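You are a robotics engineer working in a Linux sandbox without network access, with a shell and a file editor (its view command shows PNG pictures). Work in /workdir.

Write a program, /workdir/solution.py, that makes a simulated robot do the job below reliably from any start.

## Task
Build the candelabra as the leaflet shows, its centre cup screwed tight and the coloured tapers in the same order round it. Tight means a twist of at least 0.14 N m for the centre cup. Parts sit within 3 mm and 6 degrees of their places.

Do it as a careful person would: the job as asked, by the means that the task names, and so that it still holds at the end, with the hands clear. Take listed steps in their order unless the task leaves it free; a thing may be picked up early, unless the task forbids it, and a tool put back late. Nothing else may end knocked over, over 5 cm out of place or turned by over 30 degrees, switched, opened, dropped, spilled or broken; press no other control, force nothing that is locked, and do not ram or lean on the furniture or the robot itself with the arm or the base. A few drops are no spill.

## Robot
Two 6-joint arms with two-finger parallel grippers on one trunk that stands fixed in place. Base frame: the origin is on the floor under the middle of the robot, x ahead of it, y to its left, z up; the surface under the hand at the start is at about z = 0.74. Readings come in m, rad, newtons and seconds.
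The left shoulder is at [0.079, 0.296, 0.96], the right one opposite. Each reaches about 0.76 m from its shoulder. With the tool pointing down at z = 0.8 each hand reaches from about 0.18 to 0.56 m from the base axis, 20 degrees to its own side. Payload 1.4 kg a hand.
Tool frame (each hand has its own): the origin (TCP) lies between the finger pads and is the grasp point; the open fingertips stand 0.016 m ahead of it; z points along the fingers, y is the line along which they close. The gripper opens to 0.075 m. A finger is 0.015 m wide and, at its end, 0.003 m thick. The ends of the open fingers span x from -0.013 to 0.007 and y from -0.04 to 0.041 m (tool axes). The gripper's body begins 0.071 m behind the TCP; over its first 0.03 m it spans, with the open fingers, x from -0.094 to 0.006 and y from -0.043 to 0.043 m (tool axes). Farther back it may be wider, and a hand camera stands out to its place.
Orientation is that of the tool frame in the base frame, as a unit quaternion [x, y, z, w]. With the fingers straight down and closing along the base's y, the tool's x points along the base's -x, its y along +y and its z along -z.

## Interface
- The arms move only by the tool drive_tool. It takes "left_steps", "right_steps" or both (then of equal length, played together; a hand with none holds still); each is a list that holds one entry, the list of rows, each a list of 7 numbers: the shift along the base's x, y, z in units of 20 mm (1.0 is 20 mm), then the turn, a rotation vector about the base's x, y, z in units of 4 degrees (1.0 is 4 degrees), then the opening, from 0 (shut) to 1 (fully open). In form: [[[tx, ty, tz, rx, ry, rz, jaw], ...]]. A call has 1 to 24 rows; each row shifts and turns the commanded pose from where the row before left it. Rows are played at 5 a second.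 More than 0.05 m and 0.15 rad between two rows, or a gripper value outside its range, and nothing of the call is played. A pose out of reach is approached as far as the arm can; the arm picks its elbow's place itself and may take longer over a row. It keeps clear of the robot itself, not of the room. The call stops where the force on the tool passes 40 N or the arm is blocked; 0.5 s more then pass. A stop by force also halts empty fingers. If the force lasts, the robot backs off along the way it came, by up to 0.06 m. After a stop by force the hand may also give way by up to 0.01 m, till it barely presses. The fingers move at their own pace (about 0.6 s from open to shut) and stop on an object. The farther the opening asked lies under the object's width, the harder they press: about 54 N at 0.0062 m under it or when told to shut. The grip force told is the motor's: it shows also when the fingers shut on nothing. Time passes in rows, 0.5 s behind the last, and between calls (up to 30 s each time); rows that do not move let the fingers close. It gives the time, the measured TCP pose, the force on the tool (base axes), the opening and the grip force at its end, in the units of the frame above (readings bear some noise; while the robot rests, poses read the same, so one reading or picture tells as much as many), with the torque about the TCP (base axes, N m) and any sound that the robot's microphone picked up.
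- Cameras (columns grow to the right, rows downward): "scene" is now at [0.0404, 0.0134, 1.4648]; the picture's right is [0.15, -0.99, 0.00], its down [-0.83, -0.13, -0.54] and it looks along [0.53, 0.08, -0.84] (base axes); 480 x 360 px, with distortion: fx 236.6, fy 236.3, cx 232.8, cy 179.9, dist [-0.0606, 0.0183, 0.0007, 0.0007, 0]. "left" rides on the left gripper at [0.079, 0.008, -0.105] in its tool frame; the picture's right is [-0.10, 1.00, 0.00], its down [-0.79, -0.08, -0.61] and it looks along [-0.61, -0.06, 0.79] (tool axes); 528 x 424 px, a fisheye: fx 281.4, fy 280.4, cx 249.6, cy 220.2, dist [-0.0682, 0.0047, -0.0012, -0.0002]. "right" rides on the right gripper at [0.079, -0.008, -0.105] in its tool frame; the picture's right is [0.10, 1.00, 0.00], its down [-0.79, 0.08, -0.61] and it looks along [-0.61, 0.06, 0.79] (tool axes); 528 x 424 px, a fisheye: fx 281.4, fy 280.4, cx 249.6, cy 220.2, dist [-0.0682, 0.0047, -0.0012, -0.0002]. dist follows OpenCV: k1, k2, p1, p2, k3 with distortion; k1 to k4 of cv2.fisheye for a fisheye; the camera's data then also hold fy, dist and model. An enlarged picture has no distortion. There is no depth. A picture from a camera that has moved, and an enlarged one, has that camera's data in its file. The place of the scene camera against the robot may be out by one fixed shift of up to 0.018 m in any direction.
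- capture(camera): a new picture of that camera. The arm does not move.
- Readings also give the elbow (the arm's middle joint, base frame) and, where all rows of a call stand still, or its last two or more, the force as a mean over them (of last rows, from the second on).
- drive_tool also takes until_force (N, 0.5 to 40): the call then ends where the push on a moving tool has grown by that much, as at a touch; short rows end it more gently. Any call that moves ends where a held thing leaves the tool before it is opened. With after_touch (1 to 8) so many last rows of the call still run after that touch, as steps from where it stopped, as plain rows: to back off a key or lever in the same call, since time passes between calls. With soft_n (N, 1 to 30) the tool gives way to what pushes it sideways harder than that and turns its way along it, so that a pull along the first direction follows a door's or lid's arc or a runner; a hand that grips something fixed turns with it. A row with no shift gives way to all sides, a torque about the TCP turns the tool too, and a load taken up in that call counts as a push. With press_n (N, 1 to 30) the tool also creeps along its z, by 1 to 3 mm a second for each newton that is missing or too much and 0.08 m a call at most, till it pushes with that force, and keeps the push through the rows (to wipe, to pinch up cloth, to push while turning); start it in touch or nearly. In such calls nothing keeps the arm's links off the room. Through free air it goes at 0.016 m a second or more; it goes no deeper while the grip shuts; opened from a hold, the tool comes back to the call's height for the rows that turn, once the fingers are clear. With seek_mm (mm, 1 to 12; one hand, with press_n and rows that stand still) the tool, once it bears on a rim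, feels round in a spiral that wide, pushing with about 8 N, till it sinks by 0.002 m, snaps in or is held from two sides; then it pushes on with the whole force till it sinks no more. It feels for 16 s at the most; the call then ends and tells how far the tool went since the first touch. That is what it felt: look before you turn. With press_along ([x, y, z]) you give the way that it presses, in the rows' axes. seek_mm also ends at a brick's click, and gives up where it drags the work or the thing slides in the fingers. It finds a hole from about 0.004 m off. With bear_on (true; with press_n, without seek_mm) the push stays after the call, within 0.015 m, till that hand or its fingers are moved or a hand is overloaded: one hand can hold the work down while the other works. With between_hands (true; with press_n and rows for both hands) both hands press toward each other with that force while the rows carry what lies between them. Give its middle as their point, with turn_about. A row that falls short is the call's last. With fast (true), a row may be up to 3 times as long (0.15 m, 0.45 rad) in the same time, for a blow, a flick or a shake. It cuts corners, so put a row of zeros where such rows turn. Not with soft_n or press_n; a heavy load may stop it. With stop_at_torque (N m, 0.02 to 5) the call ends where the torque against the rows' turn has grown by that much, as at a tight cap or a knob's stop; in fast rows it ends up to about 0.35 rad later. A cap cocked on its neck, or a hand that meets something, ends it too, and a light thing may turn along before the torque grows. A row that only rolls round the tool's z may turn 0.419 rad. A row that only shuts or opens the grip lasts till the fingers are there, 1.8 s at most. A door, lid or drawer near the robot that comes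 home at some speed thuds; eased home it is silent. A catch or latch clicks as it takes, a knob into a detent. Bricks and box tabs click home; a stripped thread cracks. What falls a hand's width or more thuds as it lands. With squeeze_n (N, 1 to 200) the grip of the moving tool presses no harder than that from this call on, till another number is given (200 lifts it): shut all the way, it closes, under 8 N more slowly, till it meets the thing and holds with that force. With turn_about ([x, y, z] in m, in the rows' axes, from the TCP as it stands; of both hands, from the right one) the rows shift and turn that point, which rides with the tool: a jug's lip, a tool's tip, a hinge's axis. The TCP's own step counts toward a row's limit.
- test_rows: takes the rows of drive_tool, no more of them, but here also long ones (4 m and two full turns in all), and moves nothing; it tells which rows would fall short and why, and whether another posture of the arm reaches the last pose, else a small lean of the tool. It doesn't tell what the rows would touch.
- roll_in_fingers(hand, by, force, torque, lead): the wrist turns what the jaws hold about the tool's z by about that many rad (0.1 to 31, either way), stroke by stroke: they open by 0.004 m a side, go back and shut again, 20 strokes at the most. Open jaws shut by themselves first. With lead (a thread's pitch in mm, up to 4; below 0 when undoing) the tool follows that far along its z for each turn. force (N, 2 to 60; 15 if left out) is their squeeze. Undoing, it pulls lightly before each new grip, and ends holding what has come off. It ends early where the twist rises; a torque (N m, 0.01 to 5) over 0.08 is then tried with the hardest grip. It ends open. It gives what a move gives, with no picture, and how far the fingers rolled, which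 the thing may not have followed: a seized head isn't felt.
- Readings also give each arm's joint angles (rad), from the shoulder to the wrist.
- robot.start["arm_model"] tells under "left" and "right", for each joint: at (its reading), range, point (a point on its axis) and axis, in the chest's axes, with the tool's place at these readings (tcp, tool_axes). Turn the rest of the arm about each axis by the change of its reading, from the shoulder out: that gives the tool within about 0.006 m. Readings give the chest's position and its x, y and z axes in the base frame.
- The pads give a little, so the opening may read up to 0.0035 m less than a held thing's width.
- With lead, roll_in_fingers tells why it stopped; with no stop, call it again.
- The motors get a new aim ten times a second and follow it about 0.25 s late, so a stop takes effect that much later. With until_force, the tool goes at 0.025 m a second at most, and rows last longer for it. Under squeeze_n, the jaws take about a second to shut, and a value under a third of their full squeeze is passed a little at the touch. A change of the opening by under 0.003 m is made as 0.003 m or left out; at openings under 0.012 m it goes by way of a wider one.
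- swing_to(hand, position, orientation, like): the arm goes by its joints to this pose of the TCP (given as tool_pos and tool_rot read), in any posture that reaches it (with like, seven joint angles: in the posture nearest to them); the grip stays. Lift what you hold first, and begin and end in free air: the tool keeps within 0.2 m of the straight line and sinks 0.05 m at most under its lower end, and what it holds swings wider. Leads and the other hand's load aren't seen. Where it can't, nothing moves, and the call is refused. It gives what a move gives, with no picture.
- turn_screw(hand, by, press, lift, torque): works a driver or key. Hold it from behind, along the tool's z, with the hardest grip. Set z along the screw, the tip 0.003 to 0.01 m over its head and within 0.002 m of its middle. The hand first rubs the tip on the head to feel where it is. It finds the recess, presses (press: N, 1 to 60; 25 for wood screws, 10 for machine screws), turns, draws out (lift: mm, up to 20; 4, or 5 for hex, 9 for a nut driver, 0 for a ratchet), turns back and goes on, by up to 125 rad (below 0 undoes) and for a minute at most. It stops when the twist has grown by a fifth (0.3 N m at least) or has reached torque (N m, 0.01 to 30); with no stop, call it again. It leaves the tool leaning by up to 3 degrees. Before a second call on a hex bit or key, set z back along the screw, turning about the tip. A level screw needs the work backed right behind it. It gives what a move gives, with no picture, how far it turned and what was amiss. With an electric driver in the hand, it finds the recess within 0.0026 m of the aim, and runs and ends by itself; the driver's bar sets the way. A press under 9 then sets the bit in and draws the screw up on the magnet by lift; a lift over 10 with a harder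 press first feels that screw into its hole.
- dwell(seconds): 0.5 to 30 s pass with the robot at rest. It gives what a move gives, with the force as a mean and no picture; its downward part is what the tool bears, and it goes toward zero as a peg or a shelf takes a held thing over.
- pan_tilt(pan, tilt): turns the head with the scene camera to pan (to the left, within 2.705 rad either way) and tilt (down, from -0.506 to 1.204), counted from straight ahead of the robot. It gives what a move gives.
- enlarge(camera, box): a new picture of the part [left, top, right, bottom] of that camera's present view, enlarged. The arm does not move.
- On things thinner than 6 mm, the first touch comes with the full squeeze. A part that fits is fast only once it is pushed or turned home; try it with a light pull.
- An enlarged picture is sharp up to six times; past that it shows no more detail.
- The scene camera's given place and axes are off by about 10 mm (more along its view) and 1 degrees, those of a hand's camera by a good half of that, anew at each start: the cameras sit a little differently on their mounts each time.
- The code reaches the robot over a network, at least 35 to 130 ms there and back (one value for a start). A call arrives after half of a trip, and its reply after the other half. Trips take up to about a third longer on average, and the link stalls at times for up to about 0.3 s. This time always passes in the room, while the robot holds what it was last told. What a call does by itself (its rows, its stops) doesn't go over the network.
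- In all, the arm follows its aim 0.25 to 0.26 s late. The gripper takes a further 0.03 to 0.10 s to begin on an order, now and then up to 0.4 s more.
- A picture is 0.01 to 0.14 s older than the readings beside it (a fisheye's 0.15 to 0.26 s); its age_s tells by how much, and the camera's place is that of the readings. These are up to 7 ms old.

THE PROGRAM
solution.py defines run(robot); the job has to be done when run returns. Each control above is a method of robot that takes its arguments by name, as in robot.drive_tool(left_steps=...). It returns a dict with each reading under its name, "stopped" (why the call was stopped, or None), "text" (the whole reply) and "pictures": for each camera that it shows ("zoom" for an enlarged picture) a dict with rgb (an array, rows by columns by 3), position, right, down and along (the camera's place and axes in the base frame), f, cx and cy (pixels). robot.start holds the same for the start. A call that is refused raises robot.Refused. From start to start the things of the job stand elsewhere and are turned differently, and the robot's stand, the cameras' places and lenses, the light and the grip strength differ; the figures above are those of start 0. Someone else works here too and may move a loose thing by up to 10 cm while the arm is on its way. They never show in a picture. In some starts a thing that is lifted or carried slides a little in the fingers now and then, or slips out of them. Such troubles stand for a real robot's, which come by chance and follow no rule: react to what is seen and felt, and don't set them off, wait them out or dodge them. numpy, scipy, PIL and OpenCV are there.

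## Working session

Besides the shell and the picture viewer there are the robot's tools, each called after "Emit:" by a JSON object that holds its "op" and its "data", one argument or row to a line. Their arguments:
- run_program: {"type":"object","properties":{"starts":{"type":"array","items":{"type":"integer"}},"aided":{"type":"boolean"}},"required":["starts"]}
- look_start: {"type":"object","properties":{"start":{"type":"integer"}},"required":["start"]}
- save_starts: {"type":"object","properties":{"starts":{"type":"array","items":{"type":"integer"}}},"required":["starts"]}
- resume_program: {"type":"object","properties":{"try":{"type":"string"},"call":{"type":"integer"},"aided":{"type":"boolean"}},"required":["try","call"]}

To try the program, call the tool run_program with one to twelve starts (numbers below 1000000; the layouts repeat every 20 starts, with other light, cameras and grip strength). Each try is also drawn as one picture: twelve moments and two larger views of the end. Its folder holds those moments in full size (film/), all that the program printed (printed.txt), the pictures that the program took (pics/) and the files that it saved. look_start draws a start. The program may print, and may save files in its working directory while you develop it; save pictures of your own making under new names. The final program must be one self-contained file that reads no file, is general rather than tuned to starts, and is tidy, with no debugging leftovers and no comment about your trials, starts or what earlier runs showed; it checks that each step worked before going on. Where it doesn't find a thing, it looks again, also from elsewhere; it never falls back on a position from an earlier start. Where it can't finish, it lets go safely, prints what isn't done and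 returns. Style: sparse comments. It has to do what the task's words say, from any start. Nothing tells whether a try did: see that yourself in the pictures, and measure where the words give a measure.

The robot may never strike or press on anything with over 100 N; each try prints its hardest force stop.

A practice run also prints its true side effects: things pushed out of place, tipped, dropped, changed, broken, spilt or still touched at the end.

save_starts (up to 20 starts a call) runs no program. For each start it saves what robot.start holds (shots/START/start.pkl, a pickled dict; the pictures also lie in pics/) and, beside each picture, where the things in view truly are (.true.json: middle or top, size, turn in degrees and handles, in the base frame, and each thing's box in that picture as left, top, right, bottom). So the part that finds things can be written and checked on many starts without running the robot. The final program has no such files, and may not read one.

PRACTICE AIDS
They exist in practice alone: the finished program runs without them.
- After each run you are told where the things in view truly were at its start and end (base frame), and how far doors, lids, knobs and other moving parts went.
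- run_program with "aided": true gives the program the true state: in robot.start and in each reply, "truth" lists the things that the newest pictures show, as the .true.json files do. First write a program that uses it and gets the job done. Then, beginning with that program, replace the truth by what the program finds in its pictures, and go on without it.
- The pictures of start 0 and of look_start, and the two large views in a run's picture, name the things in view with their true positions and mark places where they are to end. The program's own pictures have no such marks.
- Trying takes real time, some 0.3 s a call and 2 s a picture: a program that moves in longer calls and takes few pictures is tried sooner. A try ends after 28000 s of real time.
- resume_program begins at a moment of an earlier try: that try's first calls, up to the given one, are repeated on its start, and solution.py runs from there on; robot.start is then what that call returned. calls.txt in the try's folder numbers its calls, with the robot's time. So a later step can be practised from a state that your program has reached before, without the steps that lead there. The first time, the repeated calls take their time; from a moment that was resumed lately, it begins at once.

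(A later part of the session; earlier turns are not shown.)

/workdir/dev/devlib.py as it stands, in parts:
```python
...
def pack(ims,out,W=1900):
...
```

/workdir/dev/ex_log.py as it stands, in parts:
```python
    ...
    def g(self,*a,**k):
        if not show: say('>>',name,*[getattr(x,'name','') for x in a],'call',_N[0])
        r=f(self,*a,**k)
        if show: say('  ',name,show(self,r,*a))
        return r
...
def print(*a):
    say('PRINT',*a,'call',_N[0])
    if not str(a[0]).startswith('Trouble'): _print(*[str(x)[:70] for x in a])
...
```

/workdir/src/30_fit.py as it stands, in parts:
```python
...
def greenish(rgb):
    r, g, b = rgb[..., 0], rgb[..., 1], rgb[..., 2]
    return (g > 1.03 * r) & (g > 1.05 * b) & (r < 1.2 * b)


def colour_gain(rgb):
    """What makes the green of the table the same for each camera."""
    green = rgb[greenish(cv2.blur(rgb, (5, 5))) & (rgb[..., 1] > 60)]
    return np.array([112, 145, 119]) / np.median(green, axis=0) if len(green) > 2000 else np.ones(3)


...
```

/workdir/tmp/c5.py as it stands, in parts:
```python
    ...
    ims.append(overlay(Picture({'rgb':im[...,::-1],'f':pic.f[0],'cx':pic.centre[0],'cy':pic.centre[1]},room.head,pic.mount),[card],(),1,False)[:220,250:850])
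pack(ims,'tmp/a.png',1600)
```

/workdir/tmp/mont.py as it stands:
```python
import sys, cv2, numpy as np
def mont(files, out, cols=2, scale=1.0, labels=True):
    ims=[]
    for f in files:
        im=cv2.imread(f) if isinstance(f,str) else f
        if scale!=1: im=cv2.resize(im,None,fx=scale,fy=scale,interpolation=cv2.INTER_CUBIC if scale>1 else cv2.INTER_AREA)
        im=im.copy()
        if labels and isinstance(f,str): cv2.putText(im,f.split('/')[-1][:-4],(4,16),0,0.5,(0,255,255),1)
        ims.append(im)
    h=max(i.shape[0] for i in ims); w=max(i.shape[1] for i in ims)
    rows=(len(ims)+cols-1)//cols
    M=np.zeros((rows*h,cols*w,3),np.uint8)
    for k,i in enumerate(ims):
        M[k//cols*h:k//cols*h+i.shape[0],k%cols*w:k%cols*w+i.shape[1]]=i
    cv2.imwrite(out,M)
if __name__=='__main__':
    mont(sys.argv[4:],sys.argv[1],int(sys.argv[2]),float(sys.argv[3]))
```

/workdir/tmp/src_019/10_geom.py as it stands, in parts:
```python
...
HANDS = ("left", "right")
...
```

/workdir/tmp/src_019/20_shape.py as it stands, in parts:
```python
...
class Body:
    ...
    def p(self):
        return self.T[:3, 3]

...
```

```bash
cd /workdir; cat src/20_shape.py | sed -n 1,179p; cat dev/smoke.py
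```

```text
# ---------------------------------------------------------------- shapes

OUTLINE, CREASE, HOLE, FAINT = range(4)


class Shape:
    """Turned profiles, convex blocks and a bent tube, with the edges they show a camera."""

    def __init__(self, tint=None, spacing=1.5 * MM, matt=False):
        self.tint, self.spacing, self.matt = tint, spacing, matt
        self.cones, self.blocks, self.tube, self.pieces = np.zeros((0, 6)), [], None, []
        self.fixed = np.zeros((0, 7))
        self.solids = []

    def path(self, points, kind, closed=False):
        """An edge; a hole lies to its left."""
        points = np.asarray(points, float)
        points = np.vstack([points, points[:1]]) if closed else points
        along = np.r_[0, np.cumsum(np.linalg.norm(np.diff(points, axis=0), axis=1))]
        count = max(2, int(along[-1] / self.spacing))
        at = (np.arange(count) + 0.5) * along[-1] / count
        i = np.searchsorted(along, at) - 1
        tangents = unit(points[i + 1] - points[i])
        places = points[i] + tangents * (at - along[i])[:, None]
        self.fixed = np.vstack([self.fixed, np.c_[places, tangents, np.full(count, kind)]])
        return self

    def circle(self, r, z, kind, x=0.0, lobes=0, depth=0.0):
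        a = np.linspace(0, 2 * math.pi, 192, endpoint=False)
        r = r - depth * np.abs(np.sin(lobes * a / 2))
        return self.path(np.c_[x + r * np.cos(a), r * np.sin(a), np.full(len(a), z)], kind, True)

    def turned(self, profile, x=0.0, creases=(), plain=()):
        """A profile of (radius, height) points in mm; plain ones give no edges."""
        profile = np.array(profile, float) * MM
        a = np.linspace(0, 2 * math.pi, 20, endpoint=False)
        rings = [np.c_[x + r * np.cos(a), r * np.sin(a), np.full(20, z)] for r, z in profile]
        for i, (r, z) in enumerate(profile):
            if r > 0 and i not in plain:
                self.circle(r, z, CREASE if i in creases else OUTLINE, x)
            if i:
                r0, z0 = profile[i - 1]
                limb = not (i in plain and i - 1 in plain)
                self.cones = np.vstack([self.cones, [x, r0, z0, r, z, limb]])
                if abs(z - z0) > 0.4 * MM:
                    self.pieces.append(np.vstack(rings[i - 1:i + 1]))
        return self

    def block(self, corners, kind=OUTLINE):
        corners = np.asarray(corners, float)
        hull = ConvexHull(corners)
        self.blocks.append(np.unique(hull.equations.round(6), axis=0))
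        self.pieces.append(corners)
        for i, face in enumerate(hull.simplices if kind is not None else ()):
            for k, j in enumerate(hull.neighbors[i]):
                if j > i and hull.equations[i, :3] @ hull.equations[j, :3] < 0.97:
                    self.path(corners[np.delete(face, k)], kind)
        return self

    def box(self, low, high, kind=OUTLINE):
        return self.block(np.array(list(itertools.product(*zip(low, high)))) * MM, kind)

    def bent(self, points, radius):
        self.tube = (np.asarray(points, float), radius)
        cube = unit(np.array([c for c in itertools.product((-1, 0, 1), repeat=3) if any(c)])) * radius
        self.pieces += [np.vstack([a + cube, b + cube]) for a, b in zip(points, points[1:])]
        return self

    def rod(self, a, b, radius):
        """A cylinder, in mm, for others to keep clear of."""
        a, b = np.array(a) * MM, np.array(b) * MM
        self.solids.append((pose(align(UP, unit(b - a)), (a + b) / 2), np.array([0, 0, norm(b - a) / 2]), radius * MM))
        return self

    def slab(self, low, high):
        """A box, in mm, for others to keep clear of."""
        low, high = np.array(low) * MM, np.array(high) * MM
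        self.solids.append((pose(None, (low + high) / 2), (high - low) / 2, 0.0))
        return self

    def done(self):
        self.hull = np.vstack(self.pieces)
        self.hull = self.hull[ConvexHull(self.hull).vertices]
        self.middle = (self.hull.min(0) + self.hull.max(0)) / 2
        self.radius = np.linalg.norm(self.hull - self.middle, axis=1).max() * 1.02
        return self

    def edges(self, eye):
        """Rows of place, tangent and kind, for an eye given in the shape's frame."""
        rows = [self.fixed]
        for x, r0, z0, r1, z1, limb in self.cones:
            if not limb or abs(z1 - z0) < 1.2 * MM:
                continue
            cosine = (r0 + (r1 - r0) * (eye[2] - z0) / (z1 - z0)) / math.hypot(eye[0] - x, eye[1])
            if abs(cosine) >= 1:
                continue
            count = max(1, int(math.hypot(r1 - r0, z1 - z0) / self.spacing))
            share = ((np.arange(count) + 0.5) / count)[:, None]
            for side in (-1, 1):
                out = heading(math.atan2(eye[1], eye[0] - x) + side * math.acos(cosine))
                a, b = x * EX + r0 * out + z0 * UP, x * EX + r1 * out + z1 * UP
                rows.append(np.c_[a + share * (b - a), np.tile(np.r_[unit(b - a), OUTLINE], (count, 1))])
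        if self.tube:
            points, radius = self.tube
            steps = np.diff(points, axis=0)
            places = np.vstack([points[:-1] + share * steps for share in (0.17, 0.5, 0.83)])
            tangents = np.tile(unit(steps), (3, 1))
            out = unit(np.cross(tangents, places - eye)) * radius
            rows += [np.c_[places + side * out, tangents, np.full(len(out), OUTLINE)] for side in (-1, 1)]
        return np.vstack(rows)

    def depth(self, eye, rays):
        """How far each ray from the eye goes till it meets the shape."""
        found = np.full(len(rays), np.inf)
        to_middle = self.middle - eye
        near = to_middle @ to_middle - (rays @ to_middle) ** 2 < self.radius ** 2
        d = rays[near]
        if not len(d):
            return found
        hits = []
        with np.errstate(all="ignore"):
            if len(self.cones):
                x, r0, z0, r1, z1, _ = self.cones.T
                z1 = np.where(abs(z1 - z0) < 1e-5, z0 + 1e-5, z1)
                slope = (r1 - r0) / (z1 - z0)
                r_eye, dz = r0 + slope * (eye[2] - z0), d[:, 2:]
                a = (d[:, :2] ** 2).sum(1, keepdims=True) - (slope * dz) ** 2
                b = d[:, :1] * (eye[0] - x) + d[:, 1:2] * eye[1] - r_eye * slope * dz
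                root = np.sqrt(b * b - a * ((eye[0] - x) ** 2 + eye[1] ** 2 - r_eye ** 2))
                for t in ((root - b) / a, (-root - b) / a):
                    z = eye[2] + t * dz
                    hits.append(np.where(((z - z0) * (z - z1) <= 0) & (t > 0), t, np.inf).min(1))
            for planes in self.blocks:
                rate = d @ planes[:, :3].T
                t = -(planes[:, :3] @ eye + planes[:, 3]) / rate
                enter, leave = np.where(rate < 0, t, 0).max(1), np.where(rate > 0, t, np.inf).min(1)
                hits.append(np.where(enter < leave, enter, np.inf))
            if self.tube:
                points, radius = self.tube
                a, step = points[:-1] - eye, np.diff(points, axis=0)
                da, ds = d @ a.T, d @ step.T
                aa, a_s, ss = (a * a).sum(1), (a * step).sum(1), (step * step).sum(1)
                share = np.clip((da * ds - a_s) / (ss - ds * ds + 1e-12), 0, 1)
                t = da + share * ds
                inside = radius ** 2 - (aa + 2 * share * a_s + share * share * ss - t * t)
                hits.append(np.where(inside > 0, t - np.sqrt(inside), np.inf).min(1))
        found[near] = np.min(hits, axis=0)
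        return found


class Body:
    """A thing with a pose in the base frame; one that sits on another has its seat there."""

    def __init__(self, name, shape, T, doubt=None, on=None, seat=None):
        self.name, self.shape, self.T, self.doubt = name, shape, T, doubt
        self.on, self.seat, self.match = on, seat, 0.0

    @property
    def p(self):
        return self.T[:3, 3]

    def point(self, local):
        return apply(self.T, local)

    def middle(self):
        return self.point(self.shape.middle)


def skin(pieces, spacing):
    """Points spread over the surfaces of convex pieces."""
    corners, rest = [], []
    for piece in pieces:
        hull = ConvexHull(piece)
        corners.append(piece[hull.vertices])
        a, b = piece[hull.simplices.ravel()], piece[np.roll(hull.simplices, 1, 1).ravel()]
        count = int(np.linalg.norm(a - b, axis=1).max() / spacing) + 2
        rest += [a + share * (b - a) for share in np.linspace(0, 1, count + 1)[1:-1]]
    points = np.vstack(corners + rest)
    return points[np.unique(np.floor(points / spacing), axis=0, return_index=True)[1]]
import sys; sys.path.insert(0,'/workdir/dev')
exec(open('/workdir/dev/devlib.py').read())
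def smoke(k,verbose=False):
    d,_,_,pic0=survey_data(k)
    class Robot:
        class Refused(Exception): pass
        start=d['start']
        def __init__(s): s.r=dict(s.start); s.cmd={}; s.t=0; s.n=0; s.tw=0; s.rows=0
        def drive_tool(s,**kw):
            side='left' if 'left_steps' in kw else 'right'; h=[w.hand for w in job.workers if w.hand.side==side][0]
            T=s.cmd.get(side,h.chain.place(h.q)); rows=kw[side+'_steps'][0]; s.n+=1; s.t+=0.7+.2*len(rows); q=h.q.copy()
            for r in rows:
                st=np.array(r[:6])*np.repeat([.02,4*DEG],3)
                if norm(st[:3])>.05 or norm(st[3:])>.15: raise s.Refused('row')
                T=nudged(T,st); a=h.chain.solve(T)[0]; q=np.clip(q,a-h.PLAY,a+h.PLAY)
            s.cmd[side]=T; A=h.chain.place(q); j=np.array(s.r[side+'_joint angles']); j[h.chain.moving]=q
            w=rows[-1][6]*.075 or s.want
            s.tw+= 'stop_at_torque' in kw
            s.r.update({side+'_joint angles':j,side+'_tool_pos':A[:3,3],side+'_tool_rot':Rotation.from_matrix(A[:3,:3]).as_quat(),side+'_gripper_width':w,side+'_torque':[0,0,.5*(s.tw>8)],'stopped':None,'text':'','pictures':{}})
            return dict(s.r)
    R=Robot(); job=Job(R); log=[]
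    g=Worker.grasp
    def grasp(self,part,hold,kind): R.want=kind.width; log.append('~'*(kind is FLANGE_KIND)); return g(self,part,hold,kind)
    job.room.mosaic=lambda: Picture({'rgb':pic0.rgb,'f':pic0.f[0],'cx':pic0.centre[0],'cy':pic0.centre[1]},job.room.head,np.eye(4))
    job.room.head.T=pic0.T.copy(); job.room.turn_head=lambda *a:None
    for w in job.workers:
        w.hand.calibrate=lambda:True
        def look(target,point=None,twice=False,w=w):
            R.t+=1.5; R.n+=1
            if target.on and target.on is not w.hand.body: target.T=target.on.T@target.seat
        w.look=look; w.grasp=lambda p,h,k,w=w:grasp(w,p,h,k)
    def leaf(card):
        for p,n in zip(job.tapers,['teal','yellow','orange','pink','blue']): p.name=n
    job.read_leaflet=leaf; sv=job.survey; first=[1]
    def survey(g):
        if first:
            first.pop(); sv(g)
            if os.environ.get('FOOT'): job.foot.T=job.foot.seat=shifted(job.foot.T,np.array([.0,.0,0]))
        else:
            for w in job.workers: w.park()
    job.survey=survey; nm=job.next_move
    def next_move(l,e):
        r=nm(l,e); log.append('* ' if not r else r[0].hand.side[0].upper()+r[1].name[0]+'%.0f:%.0f '%(18-tilt_of(r[3].T@r[2])/DEG/10,10*job.planner.moves(r[0].hand,[r[1]],[r[3]])[0].max())); return r
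    for w in job.workers:
        def slide(foot,hold,goal,w=w): log.append('F%.0f '%(between(foot.T,goal)[5]/DEG)); return Worker.slide_foot(w,foot,hold,goal)
        w.slide_foot=slide
    job.next_move=next_move
    rt=job.planner.route; stats=[]
    def route(h,goal):
        t=time.time(); p=rt(h,goal); P=np.vstack([h.q,p]); stats.append((time.time()-t,len(p),abs(np.diff(P,axis=0)).max(1).sum()/(abs(P[0]-P[-1]).max()+.1))); return p
    job.planner.route=route
    out=[]; globals()['print']=lambda *a: out.append(' '.join(map(str,a))[:70])
    t=time.time()
    try: job.run()
    finally: del globals()['print']
    print(k,'%.0fs sim %.0f calls %d'%(time.time()-t,R.t,R.n),job.foot.p[:2],''.join(log),list(dict.fromkeys(out)),np.max(stats,0).round(1),flush=True); return job
if __name__=='__main__':
    for k in map(int,sys.argv[1:]): smoke(k)
```

Emit:
{"op": "save_starts", "data": {
  "starts": [1000,1001,1002,1003,1004,1005,1006,1007,1008,1009,1010,1011,1012,1013,1014,1015,1016,1017,1018,1019]
}}

```text
shots/1000: start.pkl, pics/000_scene.true.json, pics/000_right.true.json, pics/000_left.true.json
shots/1001: start.pkl, pics/000_scene.true.json, pics/000_right.true.json, pics/000_left.true.json
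shots/1002: start.pkl, pics/000_scene.true.json, pics/000_right.true.json, pics/000_left.true.json
shots/1003: start.pkl, pics/000_scene.true.json, pics/000_right.true.json, pics/000_left.true.json
shots/1004: start.pkl, pics/000_scene.true.json, pics/000_right.true.json, pics/000_left.true.json
shots/1005: start.pkl, pics/000_scene.true.json, pics/000_right.true.json, pics/000_left.true.json
shots/1006: start.pkl, pics/000_scene.true.json, pics/000_right.true.json, pics/000_left.true.json
shots/1007: start.pkl, pics/000_scene.true.json, pics/000_right.true.json, pics/000_left.true.json
shots/1008: start.pkl, pics/000_scene.true.json, pics/000_right.true.json, pics/000_left.true.json
shots/1009: start.pkl, pics/000_scene.true.json, pics/000_right.true.json, pics/000_left.true.json
shots/1010: start.pkl, pics/000_scene.true.json, pics/000_right.true.json, pics/000_left.true.json
shots/1011: start.pkl, pics/000_scene.true.json, pics/000_right.true.json, pics/000_left.true.json
shots/1012: start.pkl, pics/000_scene.true.json, pics/000_right.true.json, pics/000_left.true.json
shots/1013: start.pkl, pics/000_scene.true.json, pics/000_right.true.json, pics/000_left.true.json
shots/1014: start.pkl, pics/000_scene.true.json, pics/000_right.true.json, pics/000_left.true.json
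shots/1015: start.pkl, pics/000_scene.true.json, pics/000_right.true.json, pics/000_left.true.json
shots/1016: start.pkl, pics/000_scene.true.json, pics/000_right.true.json, pics/000_left.true.json
shots/1017: start.pkl, pics/000_scene.true.json, pics/000_right.true.json, pics/000_left.true.json
shots/1018: start.pkl, pics/000_scene.true.json, pics/000_right.true.json, pics/000_left.true.json
shots/1019: start.pkl, pics/000_scene.true.json, pics/000_right.true.json, pics/000_left.true.json
```

Emit:
{"op": "save_starts", "data": {
  "starts": [1020,1021,1022,1023,1024,1025,1026,1027,1028,1029,1030,1031,1032,1033,1034,1035,1036,1037,1038,1039]
}}

```text
shots/1020: start.pkl, pics/000_scene.true.json, pics/000_right.true.json, pics/000_left.true.json
shots/1021: start.pkl, pics/000_scene.true.json, pics/000_right.true.json, pics/000_left.true.json
shots/1022: start.pkl, pics/000_scene.true.json, pics/000_right.true.json, pics/000_left.true.json
shots/1023: start.pkl, pics/000_scene.true.json, pics/000_right.true.json, pics/000_left.true.json
shots/1024: start.pkl, pics/000_scene.true.json, pics/000_right.true.json, pics/000_left.true.json
shots/1025: start.pkl, pics/000_scene.true.json, pics/000_right.true.json, pics/000_left.true.json
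shots/1026: start.pkl, pics/000_scene.true.json, pics/000_right.true.json, pics/000_left.true.json
shots/1027: start.pkl, pics/000_scene.true.json, pics/000_right.true.json, pics/000_left.true.json
shots/1028: start.pkl, pics/000_scene.true.json, pics/000_right.true.json, pics/000_left.true.json
shots/1029: start.pkl, pics/000_scene.true.json, pics/000_right.true.json, pics/000_left.true.json
shots/1030: start.pkl, pics/000_scene.true.json, pics/000_right.true.json, pics/000_left.true.json
shots/1031: start.pkl, pics/000_scene.true.json, pics/000_right.true.json, pics/000_left.true.json
shots/1032: start.pkl, pics/000_scene.true.json, pics/000_right.true.json, pics/000_left.true.json
shots/1033: start.pkl, pics/000_scene.true.json, pics/000_right.true.json, pics/000_left.true.json
shots/1034: start.pkl, pics/000_scene.true.json, pics/000_right.true.json, pics/000_left.true.json
shots/1035: start.pkl, pics/000_scene.true.json, pics/000_right.true.json, pics/000_left.true.json
shots/1036: start.pkl, pics/000_scene.true.json, pics/000_right.true.json, pics/000_left.true.json
shots/1037: start.pkl, pics/000_scene.true.json, pics/000_right.true.json, pics/000_left.true.json
shots/1038: start.pkl, pics/000_scene.true.json, pics/000_right.true.json, pics/000_left.true.json
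shots/1039: start.pkl, pics/000_scene.true.json, pics/000_right.true.json, pics/000_left.true.json
```

Emit:
{"op": "save_starts", "data": {
  "starts": [1040,1041,1042,1043,1044,1045,1046,1047,1048,1049,1050,1051,1052,1053,1054,1055,1056,1057,1058,1059]
}}

```text
shots/1040: start.pkl, pics/000_scene.true.json, pics/000_right.true.json, pics/000_left.true.json
shots/1041: start.pkl, pics/000_scene.true.json, pics/000_right.true.json, pics/000_left.true.json
shots/1042: start.pkl, pics/000_scene.true.json, pics/000_right.true.json, pics/000_left.true.json
shots/1043: start.pkl, pics/000_scene.true.json, pics/000_right.true.json, pics/000_left.true.json
shots/1044: start.pkl, pics/000_scene.true.json, pics/000_right.true.json, pics/000_left.true.json
shots/1045: start.pkl, pics/000_scene.true.json, pics/000_right.true.json, pics/000_left.true.json
shots/1046: start.pkl, pics/000_scene.true.json, pics/000_right.true.json, pics/000_left.true.json
shots/1047: start.pkl, pics/000_scene.true.json, pics/000_right.true.json, pics/000_left.true.json
shots/1048: start.pkl, pics/000_scene.true.json, pics/000_right.true.json, pics/000_left.true.json
shots/1049: start.pkl, pics/000_scene.true.json, pics/000_right.true.json, pics/000_left.true.json
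shots/1050: start.pkl, pics/000_scene.true.json, pics/000_right.true.json, pics/000_left.true.json
shots/1051: start.pkl, pics/000_scene.true.json, pics/000_right.true.json, pics/000_left.true.json
shots/1052: start.pkl, pics/000_scene.true.json, pics/000_right.true.json, pics/000_left.true.json
shots/1053: start.pkl, pics/000_scene.true.json, pics/000_right.true.json, pics/000_left.true.json
shots/1054: start.pkl, pics/000_scene.true.json, pics/000_right.true.json, pics/000_left.true.json
shots/1055: start.pkl, pics/000_scene.true.json, pics/000_right.true.json, pics/000_left.true.json
shots/1056: start.pkl, pics/000_scene.true.json, pics/000_right.true.json, pics/000_left.true.json
shots/1057: start.pkl, pics/000_scene.true.json, pics/000_right.true.json, pics/000_left.true.json
shots/1058: start.pkl, pics/000_scene.true.json, pics/000_right.true.json, pics/000_left.true.json
shots/1059: start.pkl, pics/000_scene.true.json, pics/000_right.true.json, pics/000_left.true.json
```

```bash
cd /workdir; cat > tmp/t.py <<'E'
exec(open('dev/devlib.py').read())
T=json.load(open('shots/1000/pics/000_scene.true.json'))['things']; print([t.get('name') for t in T]); print(T[0])
rows=[]
for k in range(1000,1060):
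    s=pickle.load(open(f'shots/{k}/start.pkl','rb')); rgb=s['pictures']['scene']['rgb']; g=colour_gain(rgb)
    rows.append((k,g,[colour_gain(s['pictures'][c]['rgb']) for c in HANDS],np.clip(rgb*g,0,255).astype(np.uint8)))
G=np.array([r[1] for r in rows]); print(np.percentile(G,[0,5,50,95,100],axis=0)); print(np.percentile([r[2][0] for r in rows]+[r[2][1] for r in rows],[0,5,50,95,100],axis=0))
print([r[0] for r in rows if (r[2][0]==1).all() or (r[2][1]==1).all() or (r[1]==1).all()])
E
python3 tmp/t.py
```

```text
['candelabra foot', 'candelabra arm', 'candelabra arm', 'candelabra arm', 'candelabra arm', 'candelabra arm', 'drip dish', 'blue taper', 'drip dish', 'teal taper', 'drip dish', 'yellow taper', 'drip dish', 'orange taper', 'drip dish', 'pink taper']
{'name': 'candelabra foot', 'centre': [0.446, 0.162, 0.794], 'size': [0.15, 0.15, 0.108], 'yaw': 50.0, 'tilt': 0, 'foot_top_z': [0.74, 0.848], 'box': [205, 173, 250, 215]}
[[0.6957 0.7754 0.7881]
 [0.8221 0.8841 0.844 ]
 [0.9912 1.0507 1.0393]
 [1.1552 1.2304 1.2143]
 [1.3176 1.3679 1.3837]]
[[0.612  0.6808 0.6538]
 [0.7223 0.8051 0.7675]
 [0.8889 0.9667 0.937 ]
 [1.0791 1.124  1.1232]
 [1.1789 1.2288 1.2268]]
[]
```

```bash
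cd /workdir; cat > tmp/t.py <<'E'
exec(open('dev/devlib.py').read())
rows=[]
for k in range(1000,1060):
    s=pickle.load(open(f'shots/{k}/start.pkl','rb')); d=s['pictures']['scene']; rgb=d['rgb']; g=colour_gain(rgb); im=np.clip(rgb*g,0,255).astype(np.uint8)
    T=json.load(open(f'shots/{k}/pics/000_scene.true.json'))['things']; f=[t for t in T if 'foot' in t['name']]
    b=f[0]['box'] if f else (200,160,250,200); c=((b[0]+b[2])/2,(b[1]+b[3])/2-10)
    crop=cv2.getRectSubPix(im,(330,150),c); x=crop.astype(np.float32)
    bare=greenish(x)&(x[...,1]>1.1*x[...,0]); gr=x[greenish(x)&(x[...,1]>100)]
    rows.append((k,g.mean(),np.percentile(gr[:,1],95)/np.percentile(gr[:,1],5),(rgb[int(c[1])-70:int(c[1])+70,max(0,int(c[0])-160):int(c[0])+160,1]>245).mean(),np.median(gr[:,1]/gr[:,0]),np.ptp(g/g.mean()),crop))
pick=[]
for col,sg,n in ((1,1,3),(1,-1,3),(2,-1,4),(3,-1,4),(4,1,3),(5,-1,3)):
    pick+=[r for r in sorted(rows,key=lambda r:sg*r[col]) if r[0] not in [p[0] for p in pick]][:n]
ims=[]
for r in pick:
    im=cv2.resize(r[-1][...,::-1],None,fx=1.2,fy=1.2); cv2.putText(im,'%d g%.2f'%r[:2],(3,14),0,.5,(0,0,255),2); ims.append(im)
pack(ims,'tmp/a.png',1600)
E
python3 tmp/t.py
```

```text
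(no output)
```

View /workdir/tmp/a.png

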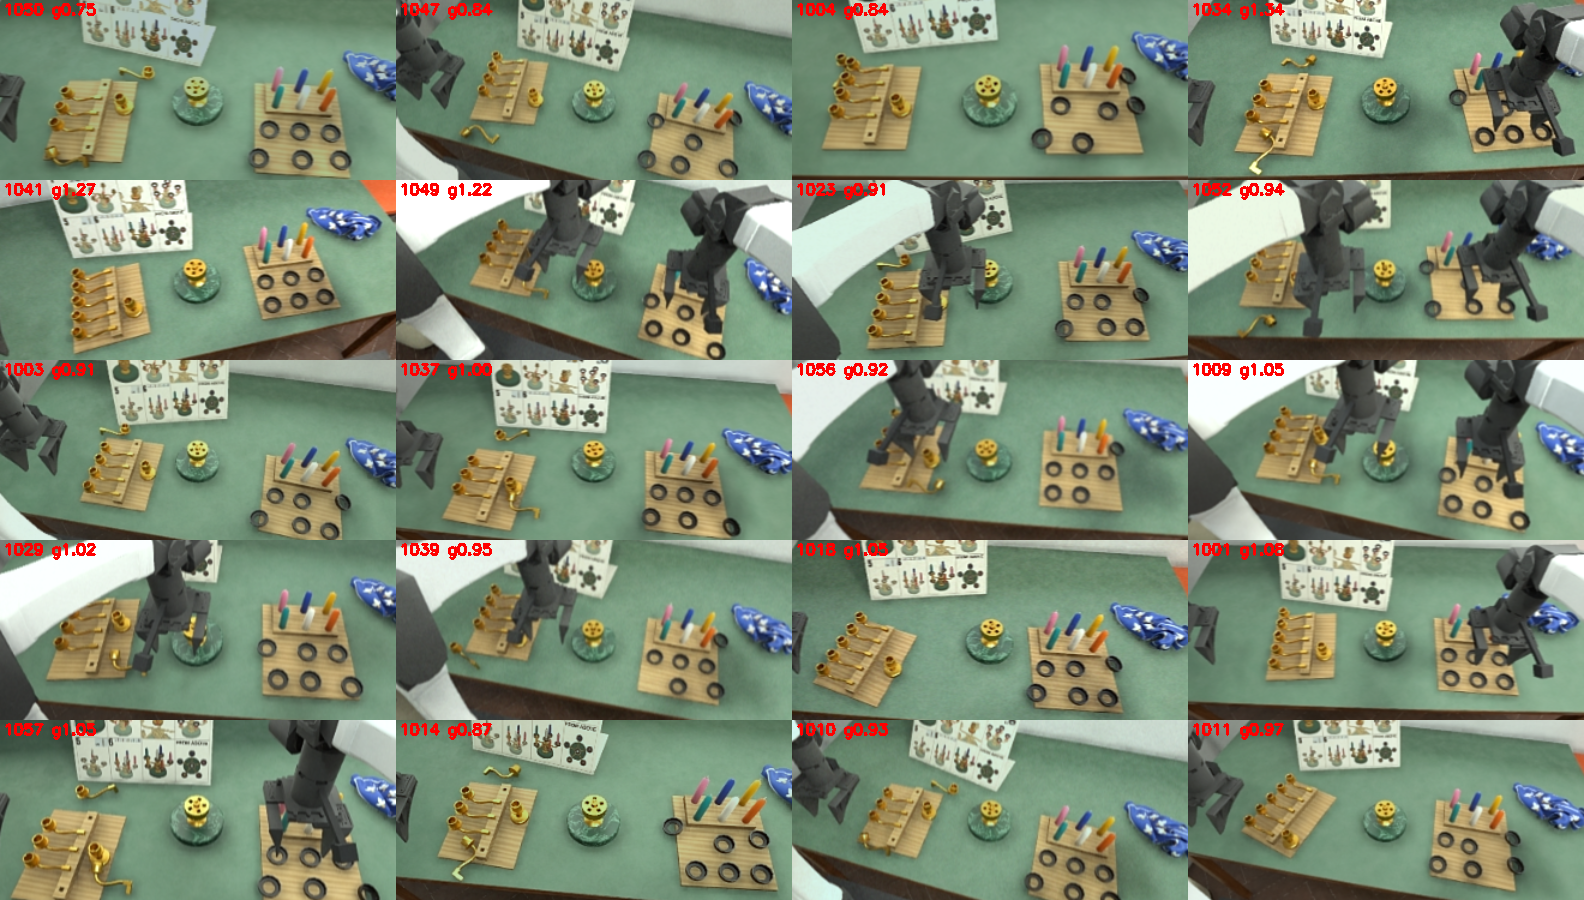

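```bash
cd /workdir && wc -l src/* && cat src/80_plan*
```

```text
   189 src/10_geom.py
   179 src/20_shape.py
   332 src/30_fit.py
   126 src/40_parts.py
   305 src/50_hand.py
   109 src/60_room.py
   304 src/70_survey.py
   226 src/80_plan.py
   386 src/85_work.py
   271 src/90_job.py
  2427 total
# ---------------------------------------------------------------- choosing holds and ways

PAD = np.array([-0.5, 0, 10]) * MM
SPINS = np.array([pose(rot(a * DEG * UP)) for a in range(0, 360, 15)])


class Kind:
    """How a sort of part is held and put in; holds are hand poses round the z of a frame on it, by lean and spin."""

    def __init__(self, shape, frame, heights, leans, width, opening, squeeze, entry=0.0, tip=0.0, rest=0.0):
        self.axis, self.tip, self.rest = frame[:3, 2], tip * MM * UP, rest * MM
        self.width, self.opening, self.squeeze, self.entry = width * MM, opening * MM, squeeze, entry * MM
        self.round, self.skin = shape is not ARM, skin(shape.pieces, 9 * MM)
        self.fingers = gripper_skin(opening)
        turns = [(z, tool_axes(0, lean * DEG)) for z in heights for lean in leans]
        rows = np.array([pose(R, z * MM * UP - R @ PAD) for z, R in turns])
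        self.holds = frame @ SPINS @ rows[:, None]
        self.merit = np.ones(self.holds.shape[:2]) * (0.8 + 0.2 * np.cos(np.arccos(-rows[:, 2:3, 2]) - 0.4) ** 2)

    def fits(self, width):
        return -5 * MM < width - self.width < 2.5 * MM


def raised(z, x=0.0, pitch=0.0):
    return pose(rot(pitch * DEG * EY), np.array([x, 0, z]) * MM)


ARM_KIND = Kind(ARM, raised(ARM_CUP_TOP, ARM_LENGTH), [-9.2], range(-40, 101, 10), 27.5, 46, 200, TENON, -TENON)
# Held across, an arm swivels between the pads when it is pressed in.
ARM_KIND.merit *= 0.55 + 0.45 * abs(ARM_KIND.holds[..., 0, 1])
CUP_KIND = Kind(CENTRE_CUP, raised(CENTRE_CUP_TOP), [-9.2], range(-45, 106, 15), 27.5, 48, 200, 10, rest=THREAD)
DISH_KIND = Kind(DISH, raised(0), [10.5], range(-30, 61, 15), 55, 73, 25, CUP_WALL)
TAPER_KIND = Kind(TAPERS["white"], raised(0), [55, 75], range(-30, 106, 15), 20, 42, 25, CUP_DEPTH)
FOOT_KIND = Kind(FOOT, raised(0), [76], range(0, 61, 15), 64.2, 75, 200)
KINDS = {"arm": ARM_KIND, "centre cup": CUP_KIND, "dish": DISH_KIND, "foot": FOOT_KIND, **dict.fromkeys(WAX, TAPER_KIND)}
# Holds that only serve to lay a part down better: an arm by its flange or its rod.
MAKESHIFTS = {"arm": [Kind(ARM, raised(ARM_CUP_TOP - CUP_WALL, ARM_LENGTH), [-1.8], range(0, 131, 10), 36.8, 54, 200),
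                      Kind(ARM, raised(-0.8, 44, 106.5), [0, 13], range(60, 121, 10), 7, 20, 200)]}


class Place:
    """Where a part belongs, on the part of another place."""

    def __init__(self, name, base=None, seat=None):
        self.name, self.base, self.seat, self.part = name, base, seat, None

    @property
    def on(self):
        return self.base.part

    @property
    def T(self):
        return self.on.T @ self.seat


class Planner:
    """Rates holds by reach and by clearance, from 0 (not possible) to 1, and finds ways between them."""

    STANDOFF, RISE, HOVER = 70 * MM, 35 * MM, 25 * MM

    def __init__(self, room, hands):
        self.room, self.hands, self.random, self.spoilt = room, hands, np.random.default_rng(0), []

    @contextlib.contextmanager
    def attempt(self, T):
        """Hand poses in which a step has failed are avoided later."""
        self.spoilt.append(T)
        yield
        self.spoilt.pop()

    def obstacles(self, *but):
        room = self.room
        return [b for b in room.parts + room.boards + room.fixtures + [room.trunk] if b not in but]

    def ease(self, hand, kind, stages, but):
        P, stages = stages[0], np.stack(stages, -3)
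        score = np.clip((hand.solve(stages)[1].min(-1) - 0.03) / 0.3, 0, 1) ** 0.5
        for T in self.spoilt:
            alike = (P[..., :3, :3] * T[:3, :3]).sum((-1, -2)) > 1 + 2 * math.cos(20 * DEG)
            score[alike & (np.linalg.norm(P[..., :3, 3] - T[:3, 3], axis=-1) < 20 * MM)] *= 0.3
        good = score > 0
        if good.any():
            things, ground = self.room.gaps(stages[good], kind.fingers, self.obstacles(*but), 16 * MM)
            gap = np.minimum(things, 4 * ground + 2 * MM).reshape(-1, stages.shape[-3]).min(1)
            score[good] *= np.clip((gap - 2.5 * MM) / (13.5 * MM), 0, 1) ** 0.7
        return score

    def to_take(self, hand, part, kind=None):
        kind = kind or KINDS[part.name]
        P = part.T @ kind.holds
        stages = [P, backed(P, self.STANDOFF / 2), backed(P, self.STANDOFF), shifted(P, self.RISE * UP)]
        return self.ease(hand, kind, stages, [part])

    def to_put(self, hand, part, T, holds, kind=None):
        kind = kind or KINDS[part.name]
        P = T @ holds
        stages = [P, shifted(P, (kind.entry + self.HOVER) * UP), backed(P, self.STANDOFF / 2), backed(P, self.STANDOFF * 0.8)]
        return self.ease(hand, kind, stages, [part])

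    def in_view(self, hand, kind, holds):
        """How well the camera of a hand sees the leading end of what it holds, for each hold."""
        around = np.array([(0, 0, 0), (0, 0, -8), (0, 0, 20), (-12, 0, 0), (-25, 0, 0), (0, 15, 0), (0, -15, 0)]) * MM
        ends = kind.tip + around * (not kind.round)
        points = (np.linalg.inv(holds) @ np.c_[ends, np.ones(len(ends))].T)[..., :3, :].swapaxes(-1, -2)
        pixels = hand.view.to_pixels(apply(inv(hand.view.mount), points))
        rays = (points - hand.view.mount[:3, 3]).reshape(-1, 3)
        hidden = gripper_shape(round(kind.width / MM)).depth(hand.view.mount[:3, 3], unit(rays)) < np.linalg.norm(rays, axis=1)
        clear = ~hidden.reshape(pixels.shape[:-1]) * (0.5 * hand.view.holds(pixels, 25) + 0.5 * hand.view.holds(pixels, 60))
        steep = unit((holds @ hand.view.mount)[..., :3, 3] - kind.tip)[..., 2]
        return clear[..., 0] * clear.mean(-1) ** 3 * np.clip((steep - 0.05) / 0.35, 0.3 if kind.round else 0.05, 1)

    def moves(self, hand, parts, places):
        """For each part and place: the best score and its hold."""
        kind = KINDS[parts[0].name]
        merit = kind.merit * self.in_view(hand, kind, kind.holds)
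        takes = [self.to_take(hand, part) for part in parts]
        puts = [self.to_put(hand, parts[0], place.T, kind.holds) * merit for place in places]
        scores, holds = np.zeros((len(parts), len(places))), {}
        for (i, take), (j, put) in itertools.product(enumerate(takes), enumerate(puts)):
            if places[j].name == parts[i].name:
                both = take * (put.max(1, keepdims=True) if kind.round else put)
                best = np.unravel_index(both.argmax(), both.shape)
                scores[i, j], holds[i, j] = both[best], kind.holds[best]
        return scores, holds

    def free_poses(self, hand, part):
        """Random poses in which a part could rest near a hand, on level ground and clear of other things."""
        turns = attitudes(part.shape, (-90, -60, 60, 90))
        for _ in range(1200):
            R = rot(self.random.uniform(0, 2 * math.pi) * UP) @ turns[self.random.integers(len(turns))]
            spot = hand.chain.base + self.random.uniform(0.24, 0.54) * heading(self.random.uniform(-1.1, 1.1))
            T = pose(R, spot - R @ part.shape.middle)
            points = apply(T, part.shape.hull)
            ground = np.r_[self.room.ground(points, 8 * MM), self.room.ground(points, -8 * MM)]
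            T = shifted(T, (ground.max() - points[:, 2].min()) * UP)
            if np.ptp(ground) < MM and self.room.inside(spot) > part.shape.radius + 0.02:
                if self.room.gaps(T, [KINDS[part.name].skin], self.obstacles(part))[0][0] > 15 * MM:
                    yield T

    def new_rest(self, hand, part, kind, holds, merits, places):
        """Where to lay a part down so that it can be taken better: the score, the hold and the pose."""
        rated = [(merits * self.to_put(hand, part, T, holds, kind), T) for T in self.free_poses(hand, part)]
        options = [(scores.max(), holds[scores.argmax()], T) for scores, T in rated if scores.max() > 0.1]
        # Near the robot's midline the other hand reaches it too.
        options = options[:30] + sorted(options[30:], key=lambda option: abs(option[2][1, 3]))[:20]
        if options and places:
            laid = [Body(part.name, part.shape, T) for _, _, T in options]
            before, part.T = part.T, shifted(part.T, UP)
            onward = np.max([self.moves(other, laid, places)[0] for other in self.hands], (0, 2))
            part.T = before
            options = [(score * (after + 0.01), hold, T) for (score, hold, T), after in zip(options, onward)]
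        return max(options, key=lambda option: option[0], default=(0, None, None))

    def stroke(self, hand, cup):
        """The longest clockwise turn that a hand can give the cup: its angle and its first hold."""
        P = cup.T @ CUP_KIND.holds[3:6]
        good = self.ease(hand, CUP_KIND, [P, backed(P, 22 * MM)], [cup]) > 0.3
        runs = np.cumprod([np.roll(good, i, 1) for i in range(len(SPINS) - 4)], 0).sum(0)
        best = np.unravel_index((runs * np.array([[1], [0.9], [0.8]])).argmax(), runs.shape)
        return (runs[best] - 1) * 2 * math.pi / len(SPINS), CUP_KIND.holds[3:6][best]

    def lookout(self, hand, point):
        """A pose from which a hand's camera looks down on a point, past its fingers; None if there is none."""
        mount = hand.view.mount
        turns = np.array([tool_axes(yaw, lean) for yaw, lean in self.random.uniform((-3.1, -0.7), (3.1, 0.5), (150, 2))])
        rays = turns @ unit(mount[:3, 2] - 0.4 * mount[:3, 1])
        poses = np.array([pose(R, point - 0.33 * ray - R @ mount[:3, 3]) for R, ray in zip(turns, rays)])
        q, room = hand.solve(poses)
        scores = -rays[:, 2] * (room > 0.1) * (self.clearance(hand, q)[0] > 30 * MM)
        return poses[scores.argmax()] if scores.max() > 0.5 else None

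    def clearance(self, hand, postures):
        poses = hand.place(postures)
        groups = gripper_skin(round(max(hand.width / MM, 75 * hand.jaw)))
        if hand.held:
            groups = groups + [apply(hand.held.seat, KINDS[hand.held.name].skin)]
        return np.minimum(*self.room.gaps(poses, groups, self.obstacles(hand.held), 35 * MM)), poses[:, :3, 3]

    def detour(self, hand, ends):
        """A random posture somewhere above the way between two postures."""
        T = hand.place(ends[0] + np.clip(self.random.uniform(-0.6, 1.6), 0, 1) * (ends[1] - ends[0]))
        up, pull = self.random.uniform((0, -0.03), (0.2, 0.14))
        q = hand.solve(shifted(T, up * UP + pull * unit((hand.chain.base - T[:3, 3]) * (1, 1, 0))))[0]
        q += self.random.integers(2) * up * self.random.normal(0, (0.3, 0.6, 0.6, 2, 1.5, 1))
        q = np.clip(q, hand.chain.low + 0.1, hand.chain.high - 0.1)
        return q if hand.chain.solve(hand.chain.place(q))[1] > 0.05 else self.detour(hand, ends)

    def route(self, hand, goal):
        """Postures that lead a hand to a pose, keeping well clear of things except near both ends."""
        last, room = hand.solve(goal)
        if room < -0.02:
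            raise Failed(f"the {hand.side} hand can't reach there")
        ends = np.array([hand.q, last])
        end_gaps, end_points = self.clearance(hand, ends)

        def free_share(a, b):
            count = int(abs(b - a).max() / 0.025) + 1
            for first in range(0, count, 12):
                steps = np.arange(first, min(first + 12, count))
                gaps, points = self.clearance(hand, a + (b - a) * (steps[:, None] + 1) / count)
                away = np.linalg.norm(points[:, None] - end_points, axis=2)
                blocked = gaps < np.minimum((end_gaps - 2 * MM + 0.25 * care * away).min(1), (12 + 20 * care) * MM)
                if blocked.any():
                    return steps[blocked][0] / count
            return 1

        def grow(tree, q):
            path = min(tree, key=lambda path: norm((path[-1] - q) * (1, 1, 1, 0.7, 0.7, 0.3)))
            share = free_share(path[-1], q)
            if share:
                tree.append(path + [q if share == 1 else path[-1] + 0.7 * share * (q - path[-1])])
            return share == 1

        trees = [[ends[0]]], [[ends[1]]]
        for i, care in enumerate(np.linspace(1, 0.3, 300) ** 2):
            if i:
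                grow(trees[i % 2], self.detour(hand, ends))
            if grow(trees[1 - i % 2], trees[i % 2][-1][-1]):
                path = trees[0][-1] + trees[1][-1][-2::-1]
                path = np.vstack([np.linspace(a, b, 2, endpoint=False) for a, b in zip(path, path[1:])] + [last])
                kept = [0]
                while kept[-1] < len(path) - 1:
                    beyond = range(len(path) - 1, kept[-1] + 1, -1)
                    kept.append(next((k for k in beyond if free_share(path[kept[-1]], path[k]) == 1), kept[-1] + 1))
                return path[kept[1:]]
        raise Failed(f"no way was found for the {hand.side} hand")
```

```bash
cd /workdir && cat dev/smoke.py && cat dev/state.py && cat dev/ed.py
```

```text
import sys; sys.path.insert(0,'/workdir/dev')
exec(open('/workdir/dev/devlib.py').read())
def smoke(k,verbose=False):
    d,_,_,pic0=survey_data(k)
    class Robot:
        class Refused(Exception): pass
        start=d['start']
        def __init__(s): s.r=dict(s.start); s.cmd={}; s.t=0; s.n=0; s.tw=0; s.rows=0
        def drive_tool(s,**kw):
            side='left' if 'left_steps' in kw else 'right'; h=[w.hand for w in job.workers if w.hand.side==side][0]
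            T=s.cmd.get(side,h.chain.place(h.q)); rows=kw[side+'_steps'][0]; s.n+=1; s.t+=0.7+.2*len(rows); q=h.q.copy()
            for r in rows:
                st=np.array(r[:6])*np.repeat([.02,4*DEG],3)
                if norm(st[:3])>.05 or norm(st[3:])>.15: raise s.Refused('row')
                T=nudged(T,st); a=h.chain.solve(T)[0]; q=np.clip(q,a-h.PLAY,a+h.PLAY)
            s.cmd[side]=T; A=h.chain.place(q); j=np.array(s.r[side+'_joint angles']); j[h.chain.moving]=q
            w=rows[-1][6]*.075 or s.want
            s.tw+= 'stop_at_torque' in kw
            s.r.update({side+'_joint angles':j,side+'_tool_pos':A[:3,3],side+'_tool_rot':Rotation.from_matrix(A[:3,:3]).as_quat(),side+'_gripper_width':w,side+'_torque':[0,0,.5*(s.tw>8)],'stopped':None,'text':'','pictures':{}})
            return dict(s.r)
    R=Robot(); job=Job(R); log=[]
    g=Worker.grasp
    def grasp(self,part,hold,kind): R.want=kind.width; log.append('~'*(kind is FLANGE_KIND)); return g(self,part,hold,kind)
    job.room.mosaic=lambda: Picture({'rgb':pic0.rgb,'f':pic0.f[0],'cx':pic0.centre[0],'cy':pic0.centre[1]},job.room.head,np.eye(4))
    job.room.head.T=pic0.T.copy(); job.room.turn_head=lambda *a:None
    for w in job.workers:
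        w.hand.calibrate=lambda:True
        def look(target,point=None,twice=False,w=w):
            R.t+=1.5; R.n+=1
            if target.on and target.on is not w.hand.body: target.T=target.on.T@target.seat
        w.look=look; w.grasp=lambda p,h,k,w=w:grasp(w,p,h,k)
    def leaf(card):
        for p,n in zip(job.tapers,['teal','yellow','orange','pink','blue']): p.name=n
    job.read_leaflet=leaf; sv=job.survey; first=[1]
    def survey(g):
        if first:
            first.pop(); sv(g)
            if os.environ.get('FOOT'): job.foot.T=job.foot.seat=shifted(job.foot.T,np.array([.0,.0,0]))
        else:
            for w in job.workers: w.park()
    job.survey=survey; nm=job.next_move
    def next_move(l,e):
        r=nm(l,e); log.append('* ' if not r else r[0].hand.side[0].upper()+r[1].name[0]+'%.0f:%.0f '%(18-tilt_of(r[3].T@r[2])/DEG/10,10*job.planner.moves(r[0].hand,[r[1]],[r[3]])[0].max())); return r
    for w in job.workers:
        def slide(foot,hold,goal,w=w): log.append('F%.0f '%(between(foot.T,goal)[5]/DEG)); return Worker.slide_foot(w,foot,hold,goal)
        w.slide_foot=slide
    job.next_move=next_move
    rt=job.planner.route; stats=[]
    def route(h,goal):
        t=time.time(); p=rt(h,goal); P=np.vstack([h.q,p]); stats.append((time.time()-t,len(p),abs(np.diff(P,axis=0)).max(1).sum()/(abs(P[0]-P[-1]).max()+.1))); return p
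    job.planner.route=route
    out=[]; globals()['print']=lambda *a: out.append(' '.join(map(str,a))[:70])
    t=time.time()
    try: job.run()
    finally: del globals()['print']
    print(k,'%.0fs sim %.0f calls %d'%(time.time()-t,R.t,R.n),job.foot.p[:2],''.join(log),list(dict.fromkeys(out)),np.max(stats,0).round(1),flush=True); return job
if __name__=='__main__':
    for k in map(int,sys.argv[1:]): smoke(k)
exec(open('/workdir/dev/svtest.py').read().split("if __name__")[0])
def job_at(r,call):
    """A Job in the state just before the look of that call (fixtures from the first survey)."""
    D=run_data(r); i=[k for k,s in enumerate(D['surveys']) if 'found' in s][0]
    job,pic,s,_=job_of(r,i); job.survey(()); room=job.room
    rec=[x for x in D['looks'] if x['call']<=call][-1]
    B=[Body(n,shape_of(n,i),T.copy(),db,None,None if seat is None else seat.copy()) for i,(n,T,db,on,seat) in enumerate(rec['state'])]
    for w in job.workers:
        h=w.hand; mine=[x for x in D['looks'] if x['side']==h.side]; x=([y for y in mine if y['call']<=call] or mine or [None])[-1 if any(y['call']<=call for y in mine) else 0]
        if x: h.error,h.view.mount=x['error'].copy(),x['mount']
    h=[w.hand for w in job.workers if w.hand.side==rec['side']][0]
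    h.q=rec['q']; h.body.T=rec['T0'].copy()
    for b,s in zip(B,rec['state']):
        b.on=None if s[3] in (None,-2) else (B+[h.body])[s[3]]
        if b.on is h.body: h.held=b
    room.boards,room.parts=B[:2],B[2:]
    job.foot=[b for b in B if b.name=='foot'][0]; job.arms[0].base.part=job.foot
    for pl in job.places:
        pl.part=None
        if pl.on:
            for b in B:
                if b.on is pl.on and (b.name==pl.name or pl.name is None and b.name in WAX) and norm(b.p-pl.T[:3,3])<4*MM: pl.part=b
    return job,rec
def sub(f,a,b,n=1):
    s=open(f).read(); assert a in s,(f,a); open(f,'w').write(s.replace(a,b) if n==0 else s.replace(a,b,n))
def cut(f,a,b,new):
    s=open(f).read(); i=s.index(a); j=s.index(b,i) if b else len(s); open(f,'w').write(s[:i]+new+s[j:])
G,SH,F,PA,H,R,S,P,W,J=['/workdir/src/'+n+'.py' for n in '10_geom 20_shape 30_fit 40_parts 50_hand 60_room 70_survey 80_plan 85_work 90_job'.split()]
X='/workdir/dev/ex_log.py'
```

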